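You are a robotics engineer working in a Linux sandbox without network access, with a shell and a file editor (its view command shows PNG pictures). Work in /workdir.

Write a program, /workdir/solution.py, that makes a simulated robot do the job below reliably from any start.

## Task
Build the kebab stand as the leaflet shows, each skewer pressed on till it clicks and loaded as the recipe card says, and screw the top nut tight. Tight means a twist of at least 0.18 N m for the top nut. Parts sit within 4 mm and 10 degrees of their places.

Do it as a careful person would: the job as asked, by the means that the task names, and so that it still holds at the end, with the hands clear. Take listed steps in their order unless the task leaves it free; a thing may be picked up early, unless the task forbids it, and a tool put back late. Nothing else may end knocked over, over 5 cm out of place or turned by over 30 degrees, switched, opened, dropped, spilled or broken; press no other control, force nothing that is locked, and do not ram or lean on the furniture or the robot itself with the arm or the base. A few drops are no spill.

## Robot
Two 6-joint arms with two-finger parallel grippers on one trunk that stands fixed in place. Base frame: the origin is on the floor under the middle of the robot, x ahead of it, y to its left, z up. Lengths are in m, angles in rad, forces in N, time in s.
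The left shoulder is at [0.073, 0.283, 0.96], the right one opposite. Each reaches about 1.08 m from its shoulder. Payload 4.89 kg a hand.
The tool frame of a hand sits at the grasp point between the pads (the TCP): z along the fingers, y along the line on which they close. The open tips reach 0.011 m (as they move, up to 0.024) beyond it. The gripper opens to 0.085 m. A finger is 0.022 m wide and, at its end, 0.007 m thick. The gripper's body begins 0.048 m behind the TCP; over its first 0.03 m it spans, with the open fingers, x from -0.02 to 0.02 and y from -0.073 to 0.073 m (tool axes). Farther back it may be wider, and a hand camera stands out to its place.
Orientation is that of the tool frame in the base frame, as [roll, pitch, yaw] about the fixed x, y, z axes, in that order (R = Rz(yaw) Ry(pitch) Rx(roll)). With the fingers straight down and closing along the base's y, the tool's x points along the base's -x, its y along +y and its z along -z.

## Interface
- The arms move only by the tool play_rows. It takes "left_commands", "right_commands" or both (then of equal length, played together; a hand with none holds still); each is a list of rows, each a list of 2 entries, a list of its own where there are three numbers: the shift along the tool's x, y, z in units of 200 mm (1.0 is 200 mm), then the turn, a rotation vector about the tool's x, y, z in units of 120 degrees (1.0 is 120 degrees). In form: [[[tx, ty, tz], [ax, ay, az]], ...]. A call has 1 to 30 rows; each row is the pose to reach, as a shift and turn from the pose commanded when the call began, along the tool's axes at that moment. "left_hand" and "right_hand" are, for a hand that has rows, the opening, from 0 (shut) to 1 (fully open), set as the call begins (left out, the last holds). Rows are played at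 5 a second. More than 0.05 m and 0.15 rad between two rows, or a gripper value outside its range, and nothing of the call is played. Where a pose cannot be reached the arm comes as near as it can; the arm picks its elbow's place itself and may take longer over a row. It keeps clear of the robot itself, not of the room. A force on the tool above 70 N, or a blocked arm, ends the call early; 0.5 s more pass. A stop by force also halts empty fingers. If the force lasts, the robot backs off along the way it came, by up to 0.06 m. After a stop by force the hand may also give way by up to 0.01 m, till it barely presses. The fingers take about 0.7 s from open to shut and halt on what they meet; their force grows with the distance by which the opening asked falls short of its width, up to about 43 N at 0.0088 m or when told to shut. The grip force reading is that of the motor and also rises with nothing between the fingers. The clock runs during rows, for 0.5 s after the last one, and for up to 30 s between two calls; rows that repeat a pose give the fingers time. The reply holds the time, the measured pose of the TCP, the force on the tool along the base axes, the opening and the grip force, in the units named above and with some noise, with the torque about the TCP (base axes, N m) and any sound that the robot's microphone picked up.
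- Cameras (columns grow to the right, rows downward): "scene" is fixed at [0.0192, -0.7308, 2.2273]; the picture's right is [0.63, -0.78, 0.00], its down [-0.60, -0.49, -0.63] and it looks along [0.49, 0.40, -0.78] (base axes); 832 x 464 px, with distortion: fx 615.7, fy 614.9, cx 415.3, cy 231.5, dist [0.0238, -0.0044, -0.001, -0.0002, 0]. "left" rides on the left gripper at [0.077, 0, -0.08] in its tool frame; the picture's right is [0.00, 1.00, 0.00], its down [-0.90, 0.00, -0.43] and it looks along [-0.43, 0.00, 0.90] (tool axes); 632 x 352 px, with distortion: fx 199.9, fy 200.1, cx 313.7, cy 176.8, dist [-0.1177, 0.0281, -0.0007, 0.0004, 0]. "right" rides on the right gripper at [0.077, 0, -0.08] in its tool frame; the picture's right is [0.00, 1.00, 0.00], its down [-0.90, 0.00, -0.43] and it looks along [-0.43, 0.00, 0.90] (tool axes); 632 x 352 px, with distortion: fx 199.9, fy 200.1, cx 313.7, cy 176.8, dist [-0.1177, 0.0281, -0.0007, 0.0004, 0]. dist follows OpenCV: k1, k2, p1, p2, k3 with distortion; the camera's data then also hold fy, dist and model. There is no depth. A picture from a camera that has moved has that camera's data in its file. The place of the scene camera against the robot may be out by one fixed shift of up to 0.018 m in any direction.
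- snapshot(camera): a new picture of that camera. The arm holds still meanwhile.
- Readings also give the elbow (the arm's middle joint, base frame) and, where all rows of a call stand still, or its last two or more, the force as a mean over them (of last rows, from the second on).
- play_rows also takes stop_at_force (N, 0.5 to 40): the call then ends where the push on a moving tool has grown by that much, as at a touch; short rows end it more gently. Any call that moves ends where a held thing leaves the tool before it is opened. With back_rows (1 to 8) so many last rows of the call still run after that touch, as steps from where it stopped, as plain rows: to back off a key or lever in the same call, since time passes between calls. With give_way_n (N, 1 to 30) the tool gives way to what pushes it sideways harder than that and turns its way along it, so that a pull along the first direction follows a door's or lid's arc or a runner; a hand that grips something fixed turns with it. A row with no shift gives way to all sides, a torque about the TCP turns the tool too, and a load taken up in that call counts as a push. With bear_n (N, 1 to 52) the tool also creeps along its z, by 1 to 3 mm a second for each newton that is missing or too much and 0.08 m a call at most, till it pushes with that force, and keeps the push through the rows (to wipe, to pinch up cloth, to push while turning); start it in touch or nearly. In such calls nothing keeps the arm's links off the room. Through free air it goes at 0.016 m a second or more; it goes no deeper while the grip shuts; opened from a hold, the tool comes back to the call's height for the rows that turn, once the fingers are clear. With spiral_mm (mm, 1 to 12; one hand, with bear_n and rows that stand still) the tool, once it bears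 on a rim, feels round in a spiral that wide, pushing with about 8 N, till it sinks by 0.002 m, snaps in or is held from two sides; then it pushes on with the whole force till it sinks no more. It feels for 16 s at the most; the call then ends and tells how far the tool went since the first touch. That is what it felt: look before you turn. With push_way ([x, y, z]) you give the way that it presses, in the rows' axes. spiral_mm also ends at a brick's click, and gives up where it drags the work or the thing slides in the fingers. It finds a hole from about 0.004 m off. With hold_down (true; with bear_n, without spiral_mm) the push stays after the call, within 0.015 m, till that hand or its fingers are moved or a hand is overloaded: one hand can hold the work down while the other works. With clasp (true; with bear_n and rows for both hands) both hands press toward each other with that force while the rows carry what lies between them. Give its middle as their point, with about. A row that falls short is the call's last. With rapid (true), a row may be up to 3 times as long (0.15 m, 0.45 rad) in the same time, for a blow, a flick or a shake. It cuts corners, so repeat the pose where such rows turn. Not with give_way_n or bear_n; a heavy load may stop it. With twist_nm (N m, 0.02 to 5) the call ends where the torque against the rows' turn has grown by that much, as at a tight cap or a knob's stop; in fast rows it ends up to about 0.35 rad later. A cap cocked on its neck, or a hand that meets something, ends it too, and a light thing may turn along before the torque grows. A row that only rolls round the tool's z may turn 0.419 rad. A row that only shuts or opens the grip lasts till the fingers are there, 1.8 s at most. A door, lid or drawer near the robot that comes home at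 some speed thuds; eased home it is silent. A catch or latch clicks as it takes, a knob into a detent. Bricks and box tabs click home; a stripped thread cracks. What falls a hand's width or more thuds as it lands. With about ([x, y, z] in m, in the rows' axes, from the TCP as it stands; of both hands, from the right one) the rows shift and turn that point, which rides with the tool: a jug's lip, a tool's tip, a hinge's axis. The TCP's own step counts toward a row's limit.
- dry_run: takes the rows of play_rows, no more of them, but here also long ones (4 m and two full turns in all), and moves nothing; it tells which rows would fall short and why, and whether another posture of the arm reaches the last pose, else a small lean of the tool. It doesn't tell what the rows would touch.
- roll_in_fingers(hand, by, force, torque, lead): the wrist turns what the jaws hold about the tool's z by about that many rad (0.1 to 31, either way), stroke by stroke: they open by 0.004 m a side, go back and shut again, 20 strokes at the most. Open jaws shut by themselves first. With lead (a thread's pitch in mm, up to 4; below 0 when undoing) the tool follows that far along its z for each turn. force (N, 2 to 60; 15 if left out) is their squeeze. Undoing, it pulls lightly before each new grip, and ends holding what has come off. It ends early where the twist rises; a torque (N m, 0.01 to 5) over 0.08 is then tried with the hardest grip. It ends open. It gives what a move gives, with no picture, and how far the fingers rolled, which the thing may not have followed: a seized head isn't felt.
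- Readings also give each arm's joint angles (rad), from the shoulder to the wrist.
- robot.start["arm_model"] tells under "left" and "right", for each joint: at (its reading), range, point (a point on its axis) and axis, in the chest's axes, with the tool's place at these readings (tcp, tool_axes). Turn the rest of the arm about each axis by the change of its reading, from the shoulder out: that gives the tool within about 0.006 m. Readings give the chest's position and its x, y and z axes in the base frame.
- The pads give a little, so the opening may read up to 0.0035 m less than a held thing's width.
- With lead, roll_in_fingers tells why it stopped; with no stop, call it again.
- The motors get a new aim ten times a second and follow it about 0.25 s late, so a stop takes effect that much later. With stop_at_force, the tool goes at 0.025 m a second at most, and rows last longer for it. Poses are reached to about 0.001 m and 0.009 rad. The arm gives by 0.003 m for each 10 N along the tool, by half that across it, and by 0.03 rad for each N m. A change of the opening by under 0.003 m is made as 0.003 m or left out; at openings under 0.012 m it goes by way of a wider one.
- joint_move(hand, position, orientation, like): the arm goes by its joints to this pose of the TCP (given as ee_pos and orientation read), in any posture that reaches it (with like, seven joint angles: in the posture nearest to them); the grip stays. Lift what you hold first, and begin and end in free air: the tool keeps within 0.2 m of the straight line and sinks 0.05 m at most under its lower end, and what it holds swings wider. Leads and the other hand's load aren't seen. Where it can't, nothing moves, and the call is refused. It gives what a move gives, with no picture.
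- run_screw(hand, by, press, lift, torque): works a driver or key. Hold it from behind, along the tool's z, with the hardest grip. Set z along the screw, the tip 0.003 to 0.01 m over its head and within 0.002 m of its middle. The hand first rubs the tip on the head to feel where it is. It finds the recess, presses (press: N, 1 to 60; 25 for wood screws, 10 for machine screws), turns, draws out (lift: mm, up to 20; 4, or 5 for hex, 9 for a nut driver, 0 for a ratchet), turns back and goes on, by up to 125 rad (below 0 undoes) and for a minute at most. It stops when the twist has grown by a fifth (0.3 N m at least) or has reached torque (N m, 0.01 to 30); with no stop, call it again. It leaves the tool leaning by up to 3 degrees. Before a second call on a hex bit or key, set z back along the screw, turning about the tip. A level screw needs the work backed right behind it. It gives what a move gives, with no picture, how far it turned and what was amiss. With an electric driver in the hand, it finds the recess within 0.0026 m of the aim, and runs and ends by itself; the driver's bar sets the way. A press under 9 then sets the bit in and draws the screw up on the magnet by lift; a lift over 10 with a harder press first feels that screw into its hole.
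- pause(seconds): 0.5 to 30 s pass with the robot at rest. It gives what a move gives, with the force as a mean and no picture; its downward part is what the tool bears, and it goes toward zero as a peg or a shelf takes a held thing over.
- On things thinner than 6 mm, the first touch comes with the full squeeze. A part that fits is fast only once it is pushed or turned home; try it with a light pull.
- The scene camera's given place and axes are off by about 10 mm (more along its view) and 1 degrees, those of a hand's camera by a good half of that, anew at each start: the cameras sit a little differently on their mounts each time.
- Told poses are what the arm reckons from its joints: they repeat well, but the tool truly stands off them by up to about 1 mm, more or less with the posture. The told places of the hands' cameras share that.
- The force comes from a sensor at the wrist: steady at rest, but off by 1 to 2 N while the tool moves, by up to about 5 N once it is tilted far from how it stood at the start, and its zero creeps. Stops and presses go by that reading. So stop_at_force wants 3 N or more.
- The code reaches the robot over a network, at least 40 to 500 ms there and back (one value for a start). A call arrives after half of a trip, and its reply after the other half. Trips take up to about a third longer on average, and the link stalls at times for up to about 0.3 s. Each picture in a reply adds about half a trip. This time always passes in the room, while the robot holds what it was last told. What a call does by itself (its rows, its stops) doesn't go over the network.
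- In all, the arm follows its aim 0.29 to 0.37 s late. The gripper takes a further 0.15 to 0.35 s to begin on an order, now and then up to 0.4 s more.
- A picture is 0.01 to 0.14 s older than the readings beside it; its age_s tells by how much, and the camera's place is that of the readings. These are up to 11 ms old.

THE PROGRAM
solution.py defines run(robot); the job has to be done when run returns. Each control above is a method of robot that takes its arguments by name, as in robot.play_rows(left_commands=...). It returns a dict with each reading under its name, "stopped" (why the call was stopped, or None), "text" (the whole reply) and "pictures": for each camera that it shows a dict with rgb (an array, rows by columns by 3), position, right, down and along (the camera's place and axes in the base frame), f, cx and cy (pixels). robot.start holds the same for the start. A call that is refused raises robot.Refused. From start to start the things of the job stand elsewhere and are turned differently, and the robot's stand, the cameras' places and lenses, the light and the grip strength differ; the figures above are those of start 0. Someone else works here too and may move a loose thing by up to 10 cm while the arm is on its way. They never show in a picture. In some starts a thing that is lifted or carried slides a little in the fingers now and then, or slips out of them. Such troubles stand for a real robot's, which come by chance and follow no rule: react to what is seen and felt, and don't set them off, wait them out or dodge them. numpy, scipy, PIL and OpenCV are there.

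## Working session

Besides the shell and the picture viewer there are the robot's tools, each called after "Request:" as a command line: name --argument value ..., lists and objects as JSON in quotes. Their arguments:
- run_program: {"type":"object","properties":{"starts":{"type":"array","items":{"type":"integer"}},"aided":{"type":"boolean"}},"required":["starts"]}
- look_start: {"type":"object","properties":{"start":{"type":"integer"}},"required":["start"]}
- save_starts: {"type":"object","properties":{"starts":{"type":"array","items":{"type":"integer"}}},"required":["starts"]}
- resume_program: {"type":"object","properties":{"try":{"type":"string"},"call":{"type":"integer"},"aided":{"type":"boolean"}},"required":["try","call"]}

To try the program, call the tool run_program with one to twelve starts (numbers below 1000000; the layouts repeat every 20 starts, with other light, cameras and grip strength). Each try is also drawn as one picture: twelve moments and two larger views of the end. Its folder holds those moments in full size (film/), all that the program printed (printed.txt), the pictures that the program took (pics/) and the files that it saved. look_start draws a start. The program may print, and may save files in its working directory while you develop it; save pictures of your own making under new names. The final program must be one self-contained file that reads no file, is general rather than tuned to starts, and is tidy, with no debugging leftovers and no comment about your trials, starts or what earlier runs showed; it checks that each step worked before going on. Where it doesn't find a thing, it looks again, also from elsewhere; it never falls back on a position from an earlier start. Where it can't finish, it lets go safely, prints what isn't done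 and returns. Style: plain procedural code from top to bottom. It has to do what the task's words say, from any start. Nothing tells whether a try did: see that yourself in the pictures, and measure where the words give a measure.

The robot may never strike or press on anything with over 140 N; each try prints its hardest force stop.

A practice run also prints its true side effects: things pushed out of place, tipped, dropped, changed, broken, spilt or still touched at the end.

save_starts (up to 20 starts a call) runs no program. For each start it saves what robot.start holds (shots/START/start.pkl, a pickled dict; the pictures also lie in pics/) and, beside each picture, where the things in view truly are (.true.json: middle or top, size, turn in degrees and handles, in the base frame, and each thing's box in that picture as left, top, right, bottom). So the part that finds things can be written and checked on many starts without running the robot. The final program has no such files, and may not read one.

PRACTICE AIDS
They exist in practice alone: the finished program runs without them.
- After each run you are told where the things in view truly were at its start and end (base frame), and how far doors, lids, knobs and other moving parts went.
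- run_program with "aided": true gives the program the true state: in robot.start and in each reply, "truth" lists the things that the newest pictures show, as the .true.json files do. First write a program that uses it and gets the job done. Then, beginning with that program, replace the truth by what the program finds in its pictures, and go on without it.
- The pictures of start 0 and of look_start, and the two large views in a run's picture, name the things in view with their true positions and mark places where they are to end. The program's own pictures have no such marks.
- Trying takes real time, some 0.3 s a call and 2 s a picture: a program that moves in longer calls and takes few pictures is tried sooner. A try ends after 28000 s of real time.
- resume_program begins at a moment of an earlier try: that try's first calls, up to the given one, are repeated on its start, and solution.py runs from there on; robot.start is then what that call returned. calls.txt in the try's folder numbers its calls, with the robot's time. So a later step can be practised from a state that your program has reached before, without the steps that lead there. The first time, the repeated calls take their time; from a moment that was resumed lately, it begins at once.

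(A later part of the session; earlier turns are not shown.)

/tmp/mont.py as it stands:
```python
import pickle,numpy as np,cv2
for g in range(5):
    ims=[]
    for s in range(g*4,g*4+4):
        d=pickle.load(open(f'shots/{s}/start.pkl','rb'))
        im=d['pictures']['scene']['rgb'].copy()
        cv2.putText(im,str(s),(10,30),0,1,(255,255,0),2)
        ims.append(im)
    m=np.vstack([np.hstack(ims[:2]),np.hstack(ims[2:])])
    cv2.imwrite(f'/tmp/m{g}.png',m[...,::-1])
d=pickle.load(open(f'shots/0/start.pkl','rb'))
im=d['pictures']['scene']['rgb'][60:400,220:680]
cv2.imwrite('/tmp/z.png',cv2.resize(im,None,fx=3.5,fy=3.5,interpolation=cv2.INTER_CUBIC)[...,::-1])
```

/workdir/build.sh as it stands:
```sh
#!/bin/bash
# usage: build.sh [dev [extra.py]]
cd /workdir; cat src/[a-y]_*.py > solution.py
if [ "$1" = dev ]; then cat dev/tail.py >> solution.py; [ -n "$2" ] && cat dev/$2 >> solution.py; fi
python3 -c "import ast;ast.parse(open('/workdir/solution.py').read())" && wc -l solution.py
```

```bash
cd /workdir; cat src/e_survey.py src/f_steps.py
```

```text
# ---------------------------------------------------------------- looking over the table

SURVEY = {
    "right": [(0.68, -0.52, 1.03, 0, 0), (0.80, -0.50, 1.02, 1.5, 0), (0.78, -0.32, 1.0, 0, 0),
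              (0.82, -0.22, 1.01, -1.5, 0), (0.72, 0.02, 0.98, -1.9, -0.1), (0.72, 0.02, 1.0, -0.9, 0),
              (0.70, -0.12, 1.03, 0, 0.1), (0.72, 0.05, 0.98, 0, 0.35), (0.72, 0.05, 0.98, 1.2, 0),
              (0.74, 0.05, 0.98, 2.2, -0.1), (0.78, 0.05, 0.98, 3.0, -0.5)],
    "left": [(0.68, 0.42, 1.03, 0, 0), (0.74, 0.28, 1.0, 0.9, 0), (0.76, 0.25, 0.98, 1.9, -0.1),
             (0.76, 0.05, 1.0, 0, 0), (0.76, 0.22, 0.98, -1.2, 0), (0.78, 0.22, 0.98, -2.2, -0.1),
             (0.84, 0.22, 0.98, -3.0, -0.5)],
}
OTHER_PLACES = [(0, 0, 0, 0, 0), (-0.04, 0.05, 0.01, 0.2, -0.1), (-0.02, -0.05, 0.02, -0.2, 0.1)]
CARD_VIEWS = [(0.78, 0.15, 1.02, 0, 0.75), (0.72, 0.25, 1.04, 0, 0.7), (0.72, 0.02, 1.04, 0, 0.7)]
TURNS = {"stand": np.radians([-4, -2, 0, 2, 4]), "board": np.radians([-3, -1.5, 0, 1.5, 3]),
         "holder": np.radians([-4, 0, 4]), "nut": np.radians(np.arange(-30, 30, 6))}


def new_thing(kind, pose):
    return SimpleNamespace(kind=kind, pose=pose, placed=False, peg=None, plan=None)


def loose(kind):
    return [thing for thing in job.things if thing.kind == kind and not thing.placed]


def steep_views(views, place):
    offsets = [camera(view)[0] - place for view in views]
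    steepness = np.array([offset[2] / np.linalg.norm(offset) for offset in offsets])
    return [view for view, steep in zip(views, steepness) if steep > min(0.78, steepness.max() - 0.1)]


def move_stand(pose):
    """Note where the stand is now, with all that is on it."""
    change = pose @ np.linalg.inv(job.stand.pose)
    for thing in job.things:
        if thing.placed:
            thing.pose = change @ thing.pose
    job.stand.pose = pose


def survey():
    """Look over the whole table with both hands, each time from other places, and note where everything is."""
    views = []
    for hand in sorted(SIDE, key=lambda hand: hand != job.hand):
        set_opening(hand, 0.085)
        poses = np.add(SURVEY[hand], OTHER_PLACES[job.surveys % len(OTHER_PLACES)])
        for pose in poses[clearance(hand, poses, 0.085, obstacles()) > 0.01]:
            travel(hand, pose)
            views.append(look(hand))
    job.surveys += 1
    for hand in SIDE.keys() - job.calibrated:
        calibrate(hand, [view for view in views if view.hand == hand])
        job.calibrated.add(hand)
    take_stock(views)
    return views


def take_stock(views):
    high, low = colour_maps(views, 0.76), colour_maps(views, 0.743)
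    _, place, yaw = candidates("board", low, 1)[0]
    job.board = measure("board", frame([*place, TABLE], yaw), views, 0.012, TURNS["board"])[0]
    find_table(low)
    allowed = on_table(high["grid"])

    _, place, yaw = candidates("stand", high, 1, allowed)[0]
    pose, share = measure("stand", frame([*place, TABLE], yaw), steep_views(views, [*place, TABLE]), 0.01, TURNS["stand"])
    if share < 0.4:
        raise Trouble("the stand is not to be seen")
    move_stand(pose)
    job.things = [job.stand] + [thing for thing in job.things if thing.placed and thing is not job.stand]
    allowed &= np.linalg.norm(high["grid"][..., :2] - pose[:2, 3], axis=-1) > SIZE["stand"][0] + 0.01

    _, place, yaw = candidates("rack", high, 1, allowed)[0]
    rack = new_thing("rack", frame([*place, TABLE], yaw))
    guesses = [("skewer", rack.pose @ frame([slot, 0, RACK_FLOOR - TABLE])) for slot in (-0.05, 0, 0.05)]
    for kind in POST_PARTS:
        if len(stack(None)) <= POST_PARTS.index(kind):
            for _, place, yaw in candidates(kind, low if kind == "holder" else high, 3, allowed):
                guesses.append((kind, frame([*place, BOARD if board_distance(place) < 0 else TABLE], yaw)))
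    for kind, pose in guesses:
        pose, share = measure(kind, pose, steep_views(views, pose[:3, 3]), 0.008, TURNS.get(kind, (0.0,)))
        if share > 0.5 and (kind == "skewer" or not loose(kind)):
            job.things.append(new_thing(kind, pose))
    job.things += [new_thing(kind, food_pose(kind, place, views)) for kind, place in food_candidates(high, 4, allowed)]
    job.things.append(rack)
    find_table(low, job.things)


def learn_recipe():
    job.card_looks += 1
    travel("left", np.array(CARD_VIEWS[(job.card_looks - 1) % len(CARD_VIEWS)], float))
    job.recipe = read_recipe(look("left"))
    for kind in FOODS:
        if sum(skewer.count(kind) for skewer in job.recipe) > len(loose(kind)):
            raise Trouble(f"the recipe card asks for more {kind} than is to be seen")


# ---------------------------------------------------------------- taking and putting down

def held_pose(hand):
    return job.tool[hand] @ job.grasp


def carrying_pose(place, height, yaw, tilt):
    """The hand pose that brings the underside of the held thing to this place and height."""
    pose = np.array([0, 0, 0, yaw, tilt], float)
    pose[:3] = np.append(place, height) - (tool_frames(pose) @ job.grasp)[:3, 3]
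    return pose


def bring_to(hand, place, height):
    """Shift the hand till the underside of the held thing is at this place and height."""
    for _ in range(3):
        miss = np.append(place, height) - held_pose(hand)[:3, 3]
        if np.linalg.norm(miss * [1, 1, 0.3]) < 0.0004:
            break
        shift(hand, miss)


def note_slide(hand, depth):
    """Note that the held thing hangs this much lower in the fingers."""
    job.grasp = np.linalg.inv(job.tool[hand]) @ frame(-depth * UP) @ held_pose(hand)


def close_on(hand, kind):
    set_opening(hand, GRIP[kind][3])
    wait(hand)
    if not grips(hand, kind):
        raise Trouble(f"the fingers have not got the {kind}")


def grip(thing, hand, planned, hover=HOVER):
    """Look at a thing from close over it, and shut the fingers on it."""
    kind, turns = thing.kind, TURNS.get(thing.kind, (0.0,))
    travel(hand, planned + [0, 0, hover, 0, 0])
    set_opening(hand, GRIP[kind][2] + PLAY)
    pose, share = measure(kind, thing.pose, [look(hand)], 0.008, turns, obstacles(thing))
    if share < 0.4:
        thing.placed = False
        raise Trouble(f"the {kind} is no longer where it was")
    aim = planned + [*(pose - thing.pose)[:3, 3], wrap(yaw_of(pose) - yaw_of(thing.pose)), 0]
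    move(hand, aim + [0, 0, hover - 0.005, 0, 0])
    if lower(hand, job.pose[hand][2] - aim[2], 0.004):
        raise Trouble(f"the fingers met something on their way to the {kind}")
    if np.linalg.norm(aim[:3] - job.pose[hand][:3]) > 0.0008:
        shift(hand, aim[:3] - job.pose[hand][:3])
    close_on(hand, kind)
    thing.pose = measure(kind, pose, [look(hand)], 0.004, turns, obstacles(thing))[0]
    job.grasp = np.linalg.inv(job.tool[hand]) @ thing.pose


def take(thing, plan):
    """Grip a thing and lift it."""
    hand = plan.hand
    grip(thing, hand, plan.grip)
    job.held, thing.plan = thing, plan
    job.way_back = SimpleNamespace(hand=hand, yaw=job.pose[hand][3], tilt=plan.tilt,
                                   goal=SimpleNamespace(place=thing.pose[:2, 3], seat=thing.pose[2, 3]))
    shift(hand, (0.04 if thing.kind == "skewer" else HOVER) * UP)
    if thing.kind == "skewer":
        slides = np.outer(np.arange(-0.003, 0.043, 0.001), -UP)
        seen = search_pose(outline("skewer"), held_pose(hand), [look(hand)], obstacles(), slides)
        slide = held_pose(hand)[2, 3] - seen[2, 3]
        if slide > 0.009:
            lower(hand, 0.046 - slide, 0.0015, force=3)
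            let_go(hand, thing.pose)
            raise Trouble("the skewer has slid down in the fingers")


def let_go(hand, pose):
    """Open the fingers a little, and note where the held thing comes to rest."""
    thing, job.held = job.held, None
    thing.pose = pose
    set_opening(hand, GRIP[thing.kind][2] + PLAY)


def put_down(plan):
    """Set the held thing on a free spot."""
    hand, goal = plan.hand, plan.goal
    travel(hand, carrying_pose(goal.place, goal.seat + 0.04, plan.yaw, plan.tilt))
    bring_to(hand, goal.place, goal.seat + 0.04)
    if not lower(hand, 0.026, 0.004):
        lower(hand, 0.022, 0.0015, force=3)
    pose = held_pose(hand)
    let_go(hand, frame([*apply(pose, [0, 0, SIZE[job.held.kind][1] / 2])[:2], goal.seat], yaw_of(pose)))
    rise_to(hand, job.pose[hand][2] + HOVER)


def fetch(kind, peg=None):
    """Take a thing of this kind in a grip in which it can go on the stand, if need be by way of a free spot."""
    for _ in range(4):
        if not loose(kind):
            raise Trouble(f"no {kind} is to be seen")
        plan, thing = plan_step(loose(kind), stand_goal(kind, peg))
        take(thing, plan)
        if plan.goal.on_stand:
            return thing
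        put_down(plan)
    raise Trouble(f"no grip brings the {kind} to the stand")


def clear_behind_stand():
    """Bring out the pieces that the loaded skewers would keep the hands from."""
    pegs = [stand_goal("skewer", peg).place for peg in range(3)]
    loaded = np.concatenate([row_of_balls((*place, TABLE), (*place, COLLAR_TOP), 0.024) for place in pegs])
    for thing in [thing for kind in FOODS for thing in loose(kind)]:
        balls = np.concatenate([obstacles(thing), loaded])
        if any(np.sum(pick_options(hand, thing, tilt, balls)[1] < 1.5) > 1 for tilt in TILTS for hand in SIDE):
            continue
        plan = next(filter(None, (plan_carry(thing, spot) for spot in free_spots(thing)[:10])), None)
        if plan:
            take(thing, plan)
            put_down(plan)


# ---------------------------------------------------------------- putting things on the stand

FEELERS = np.concatenate([[(0, 0, 0), (0.005, 0, 0), (0, 0, 0)],        # the second one surely meets the rim
                          0.0015 * heading(np.radians([0, 180, 90, 270])),
                          0.0026 * heading(np.radians([45, 225, 135, 315]))])[:, :2]


def check_stand(view):
    """Measure the stand anew in this view; its turn only if the view shows its handle."""
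    blockers = [balls_of(thing.kind, held_pose(view.hand) if thing is job.held else thing.pose)
                for thing in job.things if thing is not job.stand]
    blockers = np.concatenate(blockers)
    handle_shown = len(visible_edges(outline("stand")[-32:], job.stand.pose, view, blockers)[0]) > 20
    turns = TURNS["stand"] if handle_shown else (0.0,)
    pose, share = measure("stand", job.stand.pose, [view], 0.006, turns, blockers)
    if share < 0.4 or not handle_shown and np.linalg.norm((pose - job.stand.pose)[:2, 3]) > 0.003:
        raise Trouble("the stand is no longer where it was")
    move_stand(pose)


def bring_over_rod(thing):
    """Carry the held thing to its rod or peg, and tell its goal as measured from there."""
    plan, hand = thing.plan, thing.plan.hand
    travel(hand, carrying_pose(plan.goal.place, plan.goal.hover, plan.yaw, plan.tilt))
    check_stand(look(hand))
    goal = stand_goal(thing.kind, plan.goal.peg)
    if thing.kind == "holder":
        turn = wrap(goal.yaw - yaw_of(held_pose(hand)), 2 * np.pi / 3)
        move(hand, carrying_pose(goal.place, goal.hover, job.pose[hand][3] + turn, plan.tilt))
    return goal


def feel_for_hole(thing, goal):
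    """Lower the held thing on to its rod or peg, feeling round for the hole. Tells whether it came to rest."""
    hand, rim, height = thing.plan.hand, goal.entry, goal.hover
    for offset in FEELERS:
        bring_to(hand, goal.place + offset, height)
        touched = lower(hand, height - rim + 0.014, 0.0015)
        height = held_pose(hand)[2, 3]
        if height < rim - (0.003 if thing.kind == "nut" else 0.006):
            note_slide(hand, rim - goal.entry)
            return touched
        rim, height = max(rim, height), height + 0.014
        shift(hand, 0.014 * UP)
    raise Trouble(f"the {thing.kind} does not go on")


def thread(thing):
    """Bring the held thing on to its rod or peg, and note it as placed. Tells whether it will go no lower."""
    goal, job.clicked = bring_over_rod(thing), False
    try:
        touched = feel_for_hole(thing, goal)
    except Trouble:
        if job.held:
            raise
        touched = True          # it fell right over its rod; whether it has found its place is checked afterwards
    job.held, thing.placed, thing.peg = None, True, goal.peg
    thing.pose = frame([*goal.place, goal.seat], yaw_of(held_pose(thing.plan.hand)))
    return touched


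def leave_on_stand(thing):
    """Open the fingers, and rise over the thing and its rod."""
    set_opening(thing.plan.hand, GRIP[thing.kind][2] + PLAY)
    rise_to(thing.plan.hand, max(thing.plan.goal.entry, thing.pose[2, 3] + SIZE[thing.kind][1]) + 0.036)


def fit_skewer(peg):
    if not stack(peg):
        skewer = fetch("skewer", peg)
        thread(skewer)
        leave_on_stand(skewer)
    press_home(stack(peg)[0])


def press_home(skewer):
    """Press on the skewer's point with the end of a finger till it clicks."""
    hand, pose = skewer.plan.hand, np.array([0, 0, 0, skewer.plan.yaw, skewer.plan.tilt])
    point, finger_end = apply(skewer.pose, [0, 0, SIZE["skewer"][1] + 0.008]), [0, 0.0035, finger_reach(0.0)]
    pose[:3] = point - apply(tool_frames(pose), finger_end)
    set_opening(hand, 0.0)
    travel(hand, pose)
    shift(hand, point - apply(job.tool[hand], finger_end))
    if not lower(hand, 0.016, 0.0015):
        skewer.placed = False
        raise Trouble("the skewer does not stand on its peg")
    for force in (15, 25, 35, 45, 52):
        if not job.clicked:
            play(hand, np.array([job.tool[hand]] * 6), bear_n=force, push_way=downward(hand))
    rise_to(hand, job.pose[hand][2] + 0.02)
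    if not job.clicked:
        raise Trouble("the skewer has not clicked")
    set_opening(hand, 0.04)


def fit_food(kind, peg, layer):
    if len(stack(peg)) <= layer:
        piece = fetch(kind, peg)
        if not thread(piece):
            lower(piece.plan.hand, held_pose(piece.plan.hand)[2, 3] - piece.plan.release, 0.005)
        leave_on_stand(piece)
        make_sure_of(piece)


def fit_on_post(kind):
    """Slide the holder or the cup down the post till it is felt to sit."""
    if len(stack(None)) <= POST_PARTS.index(kind):
        part = fetch(kind)
        hand, seat = part.plan.hand, part.plan.goal.seat
        thread(part)
        for _ in range(4):
            if held_pose(hand)[2, 3] > seat + 0.012 and grips(hand, kind):
                lower(hand, held_pose(hand)[2, 3] - seat - 0.008, 0.003, force=8)
        felt = grips(hand, kind) and lower(hand, 0.016, 0.0015) and grips(hand, kind)
        if felt and held_pose(hand)[2, 3] > seat + 0.012:
            job.held, part.placed = part, False
            raise Trouble(f"the {kind} does not go all the way down")
        leave_on_stand(part)
        if not felt:
            make_sure_of(part)


def make_sure_of(thing):
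    """See that a thing has come to rest in its place on the stand, if need be from all round."""
    if not shows(look(thing.plan.hand), thing.kind, thing.pose, obstacles(thing)):
        thing.placed = False
        views = steep_views(survey(), thing.pose[:3, 3])
        if not any(shows(view, thing.kind, thing.pose, obstacles()) for view in views):
            raise Trouble(f"the {thing.kind} is not in its place")
        thing.placed = True
        job.things.append(thing)


def turned_poses(pose, axis, angles):
    """A hand pose turned about the upright line through this point."""
    poses = np.tile(pose, (len(angles), 1))
    poses[:, :3] = axis + Rotation.from_rotvec(np.outer(angles, UP)).apply(pose[:3] - axis)
    poses[:, 3] += angles
    return poses


def turn_about_nut(hand, angle, row, pitch=0.0, **options):
    """Turn the hand about the nut's axis, in rows of about this angle. Tells whether a twist has stopped it."""
    angles = np.linspace(0, angle, min(2 + int(abs(angle) / row), 30))[1:]
    helix = np.array([frame(share * pitch / (2 * np.pi) * UP, share) for share in np.append(angles, angle)])
    return play(hand, held_pose(hand) @ helix @ np.linalg.inv(job.grasp), **options)


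def screw_tight(nut):
    """Run the gripped nut down its thread stroke by stroke, then press down on it and pull it tight."""
    hand, width, step = nut.plan.hand, GRIP["nut"][2], STROKE / 4
    home = job.pose[hand][3]
    poses = turned_poses(job.pose[hand], held_pose(hand)[:3, 3], step * np.arange(-9, 10))
    free = clearance(hand, poses, width + PLAY, obstacles(nut)) > 0.002
    first = home - step * max(np.argmin(np.append(free[8::-1], False)), 4)
    last = min(home + step * np.argmin(np.append(free[10:], False)), first + 10 * step)
    snug, turned = False, 0.0
    while turned < 20 * np.pi:
        start, pressing = job.pose[hand][3], snug
        if pressing:
            press = dict(bear_n=12, push_way=downward(hand))
            play(hand, np.array([job.tool[hand]] * 6), **press)
            if turn_about_nut(hand, max(first - start, -0.45), 0.016, twist_nm=0.28, **press):
                return
        snug = not pressing and turn_about_nut(hand, first - start, 0.1, THREAD_PITCH, twist_nm=0.1)
        stroke = job.pose[hand][3] - start
        turned -= stroke
        nut.pose = nut.pose @ frame(stroke * THREAD_PITCH / (2 * np.pi) * UP, stroke)
        set_opening(hand, width + PLAY)
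        turn_about_nut(hand, STROKE * ((last - job.pose[hand][3] + 0.1) // STROKE), 0.12)
        if pressing:
            bring_to(hand, nut.pose[:2, 3], nut.pose[2, 3])
        close_on(hand, "nut")
    raise Trouble("the nut turns without getting tight")


def fit_nut():
    nut = stack(None)[-1]
    if nut.kind == "nut":
        yaw = nut.plan.yaw + wrap(yaw_of(nut.pose) + STROKE / 2 - nut.plan.yaw, STROKE)
        grip(nut, nut.plan.hand, grip_poses("nut", [nut.pose[:3, 3]], [yaw], nut.plan.tilt)[0, 0], hover=0.03)
    else:
        nut = fetch("nut")
        thread(nut)
        nut.pose = held_pose(nut.plan.hand)
        close_on(nut.plan.hand, "nut")
    screw_tight(nut)
    leave_on_stand(nut)


# ---------------------------------------------------------------- the job

def back_off():
    """Lift the hand clear; what it still holds goes back to where it came from."""
    hand = job.hand
    if job.held:
        if np.linalg.norm((held_pose(hand) - job.stand.pose)[:2, 3]) < SIZE["stand"][0]:
            rise_to(hand, job.pose[hand][2] + stand_goal(job.held.kind).hover - held_pose(hand)[2, 3])
        put_down(job.way_back)
    elif job.pose[hand][2] < 0.96:
        set_opening(hand, min(job.width[hand] + PLAY, 0.085))
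        rise_to(hand, 0.96)


def persist(step, *arguments):
    """Do a step; after a trouble, back off, look over the table again and try once more."""
    for attempt in range(ATTEMPTS):
        try:
            if attempt:
                back_off()
                if step is not survey:
                    survey()
            return step(*arguments)
        except Trouble as trouble:
            print(f"Trouble: {trouble}.")
            last_trouble = trouble
    raise last_trouble


def prepare(robot):
    chest = np.array(robot.start["chest position"])
    job.robot, job.hand, job.held, job.clicked = robot, "left", None, False
    job.shoulder = {hand: chest + robot.start["arm_model"][hand]["point"][0] for hand in SIDE}
    job.tool, job.pose, job.width = {}, {}, {}
    job.mount, job.casts = {hand: np.zeros(6) for hand in SIDE}, {hand: [] for hand in SIDE}
    job.calibrated, job.surveys, job.card_looks = set(), 0, 0
    job.board, job.signs = frame([0, 0, TABLE]), ground_grid(CELL, TABLE)[-1]
    job.stand, job.things = new_thing("stand", frame([0, 0, TABLE])), []
    job.stand.placed = True
    note(robot.start)


def withdraw():
    """Let go of whatever is still held, and take the hand out of the way."""
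    for _ in range(3):
        try:
            back_off()
            return travel(job.hand, PARKED[job.hand])
        except Trouble as trouble:
            print(f"Trouble: {trouble}.")


def run(robot):
    prepare(robot)
    try:
        persist(travel, "right", PARKED["right"])
        persist(survey)
        persist(learn_recipe)
        persist(clear_behind_stand)
        for peg in range(3):
            persist(fit_skewer, peg)
        for layer, peg in itertools.product((1, 2, 3, 4), range(3)):
            persist(fit_food, job.recipe[peg][layer - 1], peg, layer)
        persist(fit_on_post, "holder")
        persist(fit_on_post, "cup")
        persist(fit_nut)
    except Trouble as trouble:
        count = sum(thing.placed and thing is not job.stand for thing in job.things)
        print(f"Not done: {trouble}. {count} of the 18 things are on the stand, and the nut is not tight.")
    withdraw()
```

```bash
cd /workdir; cat dev/tail.py dev/drop.py dev/x2.py dev/lib.py dev/zoom.py dev/vv.py
```

```text
# ======================================================================= DEV ONLY
import pickle as _pk, time as _tm, functools as _ft
np.set_printoptions(suppress=True, precision=4, linewidth=220)
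_D = SimpleNamespace(n=0, truth={}, views=0, t0=_tm.time(), last=None, ctx='', lastview=None)
_KIND = {'kebab': 'stand', 'butter': 'cup', 'three-armed': 'holder', 'upright': 'skewer'}
def _kind(t):
    n = t['name'].split()[0]; return _KIND.get(n, n)
class _Proxy:
    def __init__(s, robot): s.robot = robot; s.start = robot.start; s.Refused = robot.Refused
    def __getattr__(s, name):
        def call(**kw):
            import sys; who = sys._getframe(2).f_code.co_name
            _D.n += 1
            r = getattr(s.robot, name)(**kw)
            if name == 'snapshot': _D.last = r
            else:
                h = 'left' if 'left_commands' in kw else 'right'
                ex = {k: (np.round(v, 3) if k != 'push_way' else '') for k, v in kw.items() if not k.endswith('commands')}
                if ex or r['stopped'] or r.get('heard') or who == 'wait' or getattr(_D, 'all', 0):
                    print('  #%d t%.0f %s' % (_D.n, r['clock'], h[0]), ' '.join('%s=%s' % (k.split('_')[-1 if k.endswith('hand') else 0], v) for k, v in ex.items()), np.array(r[h + '_ee_pos']), 'F', r[h + '_wrist_force'], 'Tz', r[h + '_ft_torque'][2], 'w', r[h + '_gripper_width'], r[h + '_gripper_force'],
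                          ('STOP ' + r['stopped'].split(':', 1)[-1][:38]) if r['stopped'] else '', r.get('heard') or '')
            return r
        return call
def _true_base(t):
    k = _kind(t); c = np.array(t['centre']); a = np.radians(t['yaw'])
    if k == 'stand': c -= 0.0295 * heading(a)
    if k == 'holder': c -= 0.013 * heading(a + np.pi / 2); a += np.pi / 2
    return c, a
def _err(kind, pose):
    tr = [t for t in (_D.last or {}).get('truth', []) if _kind(t) == kind]
    if not tr: return 'no truth'
    mid = apply(pose, [0, 0, SIZE[kind][1] / 2]); t = min(tr, key=lambda t: np.linalg.norm(_true_base(t)[0] - mid)); c, a = _true_base(t)
    return 'err %s%s tilt %s' % (((mid - c) * 1000).round(1), ' yaw %.1f' % np.degrees(wrap(yaw_of(pose) - a, 2 * np.pi / 3)) if kind in ('stand', 'holder') else '', t['tilt'])
def _state():
    return {k: v for k, v in vars(job).items() if k not in ('robot', 'reply')}
_look = look
def look(hand):
    import sys
    pic = job.robot.snapshot(camera=hand)["pictures"][hand]
    view = make_view(hand, pic, job.tool[hand], job.width[hand]); _D.views += 1
    ctx = sys._getframe(1).f_code.co_name
    _pk.dump(dict(n=_D.n, ctx=ctx, hand=hand, pic=dict(pic), tool=job.tool[hand], width=job.width[hand], truth=_D.last.get('truth'), job=_state()), open('v%04d.pk' % _D.n, 'wb'))
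    if job.held: print('  #%d held %s in %s:' % (_D.n, job.held.kind, ctx), _err(job.held.kind, held_pose(hand)))
    for t in _D.last.get('truth') or []:
        k = _kind(t); on = np.linalg.norm(_true_base(t)[0][:2] - job.stand.pose[:2, 3]) < 0.1
        if ctx == 'survey' and job.surveys and k != 'stand' and (t['tilt'] > 24 or on and t['foot_top_z'][0] < (0.745 if k == 'skewer' else 0.76) or not on and t['foot_top_z'][0] > 0.752):
            key = (k, tuple(np.round(t['centre'], 2)))
            if key not in _D.truth: _D.truth[key] = 1; print('ODD #%d' % _D.n, k, t['centre'], 'tilt', t['tilt'], 'yaw', t['yaw'], t['foot_top_z'], 'pan' * int(on))
    return view
_measure = measure
def measure(kind, pose, views, *a, **k):
    p, q = _measure(kind, pose, views, *a, **k)
    if len(views) == 1 and _D.ctx != 'take_stock': print('  #%d measure %s q%.2f moved %s %.1f' % (_D.n, kind, q, ((p - pose)[:3, 3] * 1000).round(1), np.degrees(wrap(yaw_of(p) - yaw_of(pose)))), _err(kind, p))
    return p, q
def _wrap(name, show=lambda *a: ''):
    f = globals()[name]
    def g(*a, **k):
        if name.startswith(('fit_', 'clear_')): _pk.dump(_state(), open('s%04d.pk' % _D.n, 'wb'))
        print('#%d real %.0f %s' % (_D.n, _tm.time() - _D.t0, name.upper()), show(*a)); _D.ctx = name
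        r = f(*a, **k); _D.ctx = ''
        if name == 'take_stock': print('   mount', job.mount, '\n   ', ' '.join('%s%s%s' % (t.kind[:3], t.pose[:2, 3].round(3), '/' * int(lean_of(t.pose) > 0.1)) for t in job.things if not t.placed or t is job.stand))
        return r
    globals()[name] = g
for _n in ('survey', 'take_stock', 'clear_behind_stand', 'screw_tight', 'back_off'): _wrap(_n)
for _n in ('fit_food', 'fit_on_post', 'fit_skewer', 'fit_nut'): _wrap(_n, lambda *a: a)
_wrap('take', lambda t, p: '%s %s %s tilt %.0f yaw %.0f -> %.0f %s rel %.3f cost %.1f' % (t.kind, t.pose[:3, 3].round(3), p.hand, np.degrees(p.tilt), np.degrees(p.grip[3]), np.degrees(p.yaw), 'stand' if p.goal.on_stand else p.goal.place, p.release, p.cost))
_run = run
_out = open('log.txt', 'w'); _print = print
def print(*a):
    _print(*(a + ('#%d' % _D.n,) * str(a[0]).startswith('Trouble')), file=_out, flush=True)
    if str(a[0]).startswith(('END', 'CRASH', 'Not done')): _print('#%d' % _D.n, *[str(x)[:110] for x in a])
def run(robot):
    import traceback
    try: _run(_Proxy(robot))
    except Exception as e: print('CRASH', repr(e)); print(' ' + traceback.format_exc())
    try: verdict = _verdict(robot)
    except Exception as e: verdict = repr(e)
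    print('END real %.0f' % (_tm.time() - _D.t0), verdict)
def _verdict(robot):
    tr = robot.snapshot(camera='scene').get('truth')
    if not tr: return ''
    for t in (_D.last or {}).get('truth', []):
        if not any(u['name'] == t['name'] and np.linalg.norm(np.subtract(u['centre'], t['centre'])) < 0.01 for u in tr): tr.append(t)
    c, a = _true_base([t for t in tr if _kind(t) == 'stand'][0]); want = [('holder', [*c[:2], 0.869]), ('cup', [*c[:2], 0.889])]
    for peg, col in enumerate(job.recipe):
        z = 0.768
        for k in col: want.append((k, [*(c + 0.052 * heading(a + PEG_ANGLES[peg]))[:2], z + SIZE[k][1] / 2])); z += SIZE[k][1]
    bad = []
    for k, p in want:
        d = min([np.linalg.norm(_true_base(t)[0] - p) for t in tr if _kind(t) == k and t['tilt'] < 8] + [1])
        if d > 0.0035: bad.append('%s%.3f' % (k[:3], p[2]))
    return 'ALL IN PLACE' if not bad else 'MISSING ' + ' '.join(bad)
def _restore(robot, path):
    d = _pk.load(open(path, 'rb')); vars(job).update(d.get('job', d)); job.robot = robot; job.clicked = False; note(robot.start)
_rng = np.random.default_rng()
def _drop(kind, peg=None, share=None):
    thing = fetch(kind, peg); plan = thing.plan; hand = plan.hand
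    goal = carrying_pose(plan.goal.place, plan.goal.hover, plan.yaw, plan.tilt)
    way = [job.pose[hand]] + list(plan_way(hand, job.pose[hand], goal, job.width[hand], balls_of(kind, job.grasp)))
    poses = np.concatenate([between(a, b, 0.025)[1:] for a, b in zip(way, way[1:])])
    k = min(int(len(poses) * (_rng.uniform(0.15, 0.95) if share is None else share)), len(poses) - 2)
    for c in range(0, k, 25): play(hand, tool_frames(poses[c:min(k, c + 25)]))
    job.held = None; job.things.remove(thing)
    nxt = poses[k:k + 4]
    ok = np.abs(np.diff(np.vstack([job.pose[hand], nxt])[:, 3:], axis=0)).max() < 0.14
    send(hand, tool_frames(nxt if ok else job.pose[hand][None]), **{hand + '_hand': (GRIP[kind][2] + 0.008) / 0.085})
    print('DROP', kind, '#%d' % _D.n, job.pose[hand], ok); wait(hand, 8); back_off()
_rng = np.random.default_rng()
def _drop(kind, peg=None, share=None):
    thing = fetch(kind, peg); plan = thing.plan; hand = plan.hand
    goal = carrying_pose(plan.goal.place, plan.goal.hover, plan.yaw, plan.tilt)
    way = [job.pose[hand]] + list(plan_way(hand, job.pose[hand], goal, job.width[hand], balls_of(kind, job.grasp)))
    poses = np.concatenate([between(a, b, 0.025)[1:] for a, b in zip(way, way[1:])])
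    k = min(int(len(poses) * (_rng.uniform(0.15, 0.95) if share is None else share)), len(poses) - 2)
    for c in range(0, k, 25): play(hand, tool_frames(poses[c:min(k, c + 25)]))
    job.held = None; job.things.remove(thing)
    nxt = poses[k:k + 4]
    ok = np.abs(np.diff(np.vstack([job.pose[hand], nxt])[:, 3:], axis=0)).max() < 0.14
    send(hand, tool_frames(nxt if ok else job.pose[hand][None]), **{hand + '_hand': (GRIP[kind][2] + 0.008) / 0.085})
    print('DROP', kind, '#%d' % _D.n, job.pose[hand], ok); wait(hand, 8); back_off()
_play = play
def play(hand, tools, **o):
    steps = np.linalg.inv(np.concatenate([job.tool[hand][None], tools[:-1]])) @ tools
    if Rotation.from_matrix(steps[:, :3, :3]).magnitude().max() > 0.145:
        for t in tools:
            mid = job.tool[hand].copy(); d = np.linalg.inv(mid) @ t; h = np.eye(4); h[:3, 3] = d[:3, 3] / 2; h[:3, :3] = Rotation.from_rotvec(Rotation.from_matrix(d[:3, :3]).as_rotvec() / 2).as_matrix()
            _play(hand, np.array([mid @ h, t]), **o)
        return False
    return _play(hand, tools, **o)
def _run(robot):
    prepare(robot); travel('right', PARKED['right']); survey(); learn_recipe()
    for kinds in (['skewer', 'nut', 'corn', 'onion'], ['skewer', 'tomato', 'courgette', 'corn'], ['skewer', 'cup', 'holder', 'onion', 'tomato']):
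        for i, kind in enumerate(kinds):
            try: _drop(kind, None if kind in POST_PARTS else int(_rng.integers(3)))
            except Trouble as e:
                print('Trouble', e)
                try: back_off()
                except Trouble: pass
        try: survey()
        except Trouble as e: print('Trouble', e)
def _verdict(robot): return ''
import sys,glob,pickle,numpy as np
from data import *
from mont import mont
def load(*parts):
    src=''.join(open(f).read() for f in sorted(glob.glob('/workdir/src/[a-y]_*.py')) if not parts or f.split('/')[-1][0] in parts)
    open('/tmp/built_%s.py'%''.join(parts),'w').write(src)
    sys.path.insert(0,'/tmp'); return __import__('built_%s'%''.join(parts))
def reset(S):
    S.job.mount={h:np.zeros(6) for h in S.SIDE}; S.job.casts={h:[] for h in S.SIDE}
np.set_printoptions(suppress=True,precision=4,linewidth=200)
KIND={'kebab':'stand','butter':'cup','three-armed':'holder','upright':'skewer'}
def kind_of(t): n=t['name'].split()[0]; return KIND.get(n,n)
import pickle,numpy as np,glob,sys,cv2
from lib import *
S=load()
def zoom(run,lo,hi,pt,half,count=4,px=300):
    out=[]
    for f in sorted(glob.glob('../runs/%s/v*.pk'%run)):
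        n=int(f[-7:-3])
        if not lo<=n<=hi: continue
        d=pickle.load(open(f,'rb')); vars(S.job).update(d['job']); v=S.make_view(d['hand'],d['pic'],d['tool'],d['width'])
        p=S.project(v,np.array(pt,float)[None,None]); o=S.camera(v)[0]-pt; dist=np.linalg.norm(o)
        if not S.sample(v.mask,p)[0,0]: continue
        r=int(200*half/dist)+2; c=p[0,0]; im=cv2.getRectSubPix(d['pic']['rgb'],(2*r,2*r),(float(c[0]),float(c[1])))
        out.append((dist,n,cv2.resize(im,(px,px),interpolation=cv2.INTER_CUBIC)))
    out.sort(key=lambda o:o[0]); return out[:count]
if __name__=='__main__':
    ims=[]
    for a in sys.argv[1:]:
        run,lo,hi,x,y,z,half=a.split(',')
        ims+=zoom(run,int(lo),int(hi),[float(x),float(y),float(z)],float(half))
    mont([i[2] for i in ims],4,1.0,labels=[i[1] for i in ims])
import sys,pickle,glob,numpy as np
from mont import mont
# usage: vv.py run n1,n2,... [scale cols crop]
run=sys.argv[1]; ns=[int(x) for x in sys.argv[2].split(',')]
scale=float(sys.argv[3]) if len(sys.argv)>3 else 1.0; cols=int(sys.argv[4]) if len(sys.argv)>4 else 2
crop=[int(x) for x in sys.argv[5].split(',')] if len(sys.argv)>5 else None
have=sorted(int(f[-7:-3]) for f in glob.glob('/workdir/runs/%s/v*.pk'%run))
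ims=[];lab=[]
for n in ns:
    n=min(have,key=lambda h:abs(h-n)); d=pickle.load(open('/workdir/runs/%s/v%04d.pk'%(run,n),'rb')); im=d['pic']['rgb']
    if im.dtype!=np.uint8: im=(np.clip(im,0,1)*255).astype(np.uint8)
    if crop: im=im[crop[1]:crop[3],crop[0]:crop[2]]
    ims.append(im); lab.append('%d %s'%(n,d['ctx']))
mont(ims,cols,scale,labels=lab)
```

```bash
cd /workdir; for d in runs/035_*; do echo == $d; grep -E "^(DROP|Trouble|ODD|CRASH|END)|TAKE " $d/log.txt | cut -c1-170; done; ls runs | tail -30; du -sh runs; df -h /workdir | tail -1
```

```text
== runs/035_start1001
#45 real 130 TAKE skewer [ 0.679 -0.389  0.745] right tilt 0 yaw -70 -> -50 stand rel 0.750 cost 0.2
DROP skewer #58 [ 0.7767 -0.1931  1.0223 -0.8786  0.004 ] True
#59 real 164 TAKE nut [ 0.785 -0.473  0.74 ] right tilt 0 yaw 27 -> 20 stand rel 0.900 cost 0.0
DROP nut #71 [ 0.7763 -0.3005  0.8974  0.4046 -0.003 ] True
#74 real 189 TAKE corn [0.702 0.046 0.74 ] right tilt 0 yaw -60 -> -50 stand rel 0.821 cost 0.5
DROP corn #86 [ 0.7906 -0.1621  0.9215 -0.8676 -0.    ] True
#89 real 217 TAKE onion [0.811 0.442 0.74 ] left tilt 0 yaw 10 -> 10 stand rel 0.821 cost 0.5
CRASH ValueError('The truth value of an array with more than one element is ambiguous. Use a.any() or a.all()')
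END real 247 
== runs/035_start1009
#45 real 132 TAKE skewer [ 0.594 -0.444  0.745] right tilt 0 yaw 100 -> 100 stand rel 0.750 cost 0.1
DROP skewer #58 [ 0.7017 -0.08    0.9317  1.7436 -0.001 ] True
#61 real 176 TAKE nut [ 0.915 -0.588  0.74 ] right tilt 0 yaw 34 -> 60 stand rel 0.900 cost 0.0
DROP nut #74 [ 0.8301 -0.3938  0.8863  0.7925  0.009 ] True
#77 real 205 TAKE corn [ 0.595 -0.182  0.74 ] right tilt 0 yaw 90 -> 90 stand rel 0.821 cost 0.6
DROP corn #88 [ 0.7134 -0.1634  0.922   1.5706 -0.002 ] True
#91 real 233 TAKE onion [ 0.887 -0.102  0.74 ] right tilt 0 yaw 60 -> 60 stand rel 0.821 cost 0.6
CRASH ValueError('The truth value of an array with more than one element is ambiguous. Use a.any() or a.all()')
END real 256 
== runs/035_start1015
#45 real 121 TAKE skewer [ 0.705 -0.407  0.745] right tilt 15 yaw 40 -> 10 stand rel 0.750 cost 1.1
DROP skewer #58 [ 0.9599 -0.1484  0.9757  0.1693  0.261 ] True
#59 real 157 TAKE nut [ 1.003 -0.484  0.74 ] right tilt 10 yaw 4 -> 10 stand rel 0.900 cost 0.7
DROP nut #70 [ 0.9128 -0.25    0.9397  0.1594  0.178 ] True
#73 real 184 TAKE corn [ 0.704 -0.078  0.74 ] right tilt 0 yaw -60 -> -60 stand rel 0.821 cost 0.4
DROP corn #84 [ 0.8132 -0.1811  0.8975 -1.0476  0.004 ] True
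#87 real 212 TAKE onion [ 0.81  -0.009  0.74 ] right tilt -5 yaw -60 -> -60 stand rel 0.810 cost 0.4
Trouble the fingers have not got the onion #94
ODD #99 tomato [0.685, 0.251, 0.757] tilt 27 yaw 15.0 [0.737, 0.778] 
ODD #99 corn [0.728, -0.136, 0.764] tilt 93 yaw -104.0 [0.73, 0.798] 
#136 real 324 TAKE skewer [ 0.709 -0.358  0.745] right tilt 0 yaw -60 -> -60 stand rel 0.750 cost 0.2
DROP skewer #150 [ 0.9108 -0.2241  0.9218 -1.0466 -0.    ] True
#153 real 367 TAKE tomato [0.878 0.349 0.74 ] left tilt -25 yaw 120 -> 120 stand rel 0.810 cost 1.6
CRASH ValueError('The truth value of an array with more than one element is ambiguous. Use a.any() or a.all()')
END real 395 
== runs/035_start1022
#45 real 136 TAKE skewer [ 0.715 -0.387  0.745] right tilt 0 yaw 70 -> 70 stand rel 0.750 cost 0.4
DROP skewer #58 [ 0.8143 -0.1138  0.9215  1.2216  0.002 ] True
#61 real 181 TAKE nut [ 0.802 -0.372  0.74 ] right tilt 0 yaw 61 -> 60 stand rel 0.900 cost 0.2
DROP nut #73 [ 0.8097 -0.2831  0.8911  1.0576 -0.003 ] True
#76 real 212 TAKE corn [ 0.702 -0.007  0.74 ] right tilt 5 yaw 10 -> 10 stand rel 0.821 cost 0.9
DROP corn #87 [ 0.89   -0.0701  0.9232  0.1724  0.091 ] True
#90 real 244 TAKE onion [0.779 0.145 0.748] left tilt 0 yaw 100 -> 100 stand rel 0.821 cost 0.5
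CRASH ValueError('The truth value of an array with more than one element is ambiguous. Use a.any() or a.all()')
END real 272 
== runs/035_start1027
#45 real 127 TAKE skewer [ 0.66  -0.469  0.745] right tilt 0 yaw 50 -> 40 stand rel 0.750 cost 0.1
DROP skewer #58 [ 0.7863 -0.1713  0.9523  0.6976  0.004 ] True
#61 real 176 TAKE nut [ 0.761 -0.677  0.74 ] right tilt 0 yaw 56 -> 60 stand rel 0.900 cost -0.0
DROP nut #72 [ 0.7341 -0.173   0.9584  1.0456 -0.003 ] True
#75 real 210 TAKE corn [ 0.59  -0.058  0.74 ] right tilt 0 yaw 30 -> 30 stand rel 0.821 cost 0.4
DROP corn #87 [ 0.6979 -0.1266  0.9917  0.5276 -0.    ] True
#88 real 237 TAKE onion [0.663 0.22  0.748] right tilt 0 yaw 90 -> 90 stand rel 0.821 cost 0.8
Trouble the onion is no longer where it was #91
ODD #96 corn [0.659, -0.094, 0.767] tilt 61 yaw -112.0 [0.731, 0.803] 
ODD #102 skewer [0.755, -0.244, 0.81] tilt 0 yaw -99.0 [0.744, 0.876] pan
#133 real 350 TAKE skewer [ 0.656 -0.419  0.745] right tilt 0 yaw 70 -> 70 stand rel 0.750 cost 0.3
DROP skewer #147 [ 0.6862 -0.3072  1.0025  1.2216 -0.007 ] True
#148 real 404 TAKE tomato [0.884 0.01  0.748] right tilt -5 yaw -120 -> 40 stand rel 0.810 cost 0.8
DROP tomato #161 [ 0.8309 -0.09    0.8812 -0.5615 -0.084 ] False
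#164 real 441 TAKE courgette [0.778 0.113 0.748] right tilt 0 yaw 90 -> 90 stand rel 0.821 cost 0.7
CRASH ValueError('The truth value of an array with more than one element is ambiguous. Use a.any() or a.all()')
END real 464 
== runs/035_start1038
#45 real 132 TAKE skewer [ 0.694 -0.445  0.745] right tilt 0 yaw 70 -> 70 stand rel 0.750 cost 0.3
DROP skewer #58 [ 0.8096 -0.1743  0.9397  1.2256 -0.005 ] True
#61 real 173 TAKE nut [ 0.731 -0.598  0.74 ] right tilt 0 yaw 59 -> 60 stand rel 0.900 cost 0.0
DROP nut #73 [ 0.7844 -0.3431  0.9024  1.0456 -0.003 ] True
#76 real 199 TAKE corn [0.728 0.162 0.748] right tilt 0 yaw 20 -> 20 stand rel 0.821 cost 0.5
CRASH ValueError('The truth value of an array with more than one element is ambiguous. Use a.any() or a.all()')
END real 221 
026_start15
026_start2
026_start3
026_start5
026_start6
026_start8
026_start9
027_start13
028_start13
029_start13
032_start13
033_start13
034_start1003
034_start1004
034_start1005
034_start1006
034_start1008
034_start1013
034_start1014
034_start1017
034_start1019
034_start1027
034_start1036
034_start1038
035_start1001
035_start1009
035_start1015
035_start1022
035_start1027
035_start1038
6.9G	runs
/dev/vda        252G  8.5G   73G  11% /
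```

```bash
cd /workdir; sed -i 's/job.things.remove(thing)/job.things = [t for t in job.things if t is not thing]/' dev/drop.py dev/x2.py; grep -n "things.remove" -r src dev | head; ./build.sh dev x2.py; cd dev; python3 vv.py 035_start1015,  2>/dev/null; python3 vv.py 035_start1015 97,103,111,117 1.0 2; cat mont.py
```

```text
1639 solution.py
import sys,pickle,cv2,numpy as np
def mont(ims,cols=2,scale=1.0,out='/tmp/z.png',labels=None):
    ims=[cv2.resize(i,None,fx=scale,fy=scale,interpolation=cv2.INTER_CUBIC if scale>1 else cv2.INTER_AREA) if scale!=1 else i.copy() for i in ims]
    h=max(i.shape[0] for i in ims); w=max(i.shape[1] for i in ims)
    rows=(len(ims)+cols-1)//cols
    M=np.zeros((rows*h,cols*w,3),np.uint8)
    for k,i in enumerate(ims):
        i=np.ascontiguousarray(i)
        if labels: cv2.putText(i,str(labels[k]),(4,16),0,0.5,(255,255,0),1)
        M[k//cols*h:k//cols*h+i.shape[0],k%cols*w:k%cols*w+i.shape[1]]=i
    cv2.imwrite(out,M[...,::-1])
if __name__=='__main__':
    L=pickle.load(open(sys.argv[1]+'/log.pkl','rb'))
    idx=[int(a) for a in sys.argv[2].split(',')]
    mont([L[i]['pic']['rgb'] for i in idx],int(sys.argv[4]) if len(sys.argv)>4 else 2,float(sys.argv[3]) if len(sys.argv)>3 else 1.3,labels=[f"{i} {L[i]['tag']}" for i in idx])
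```

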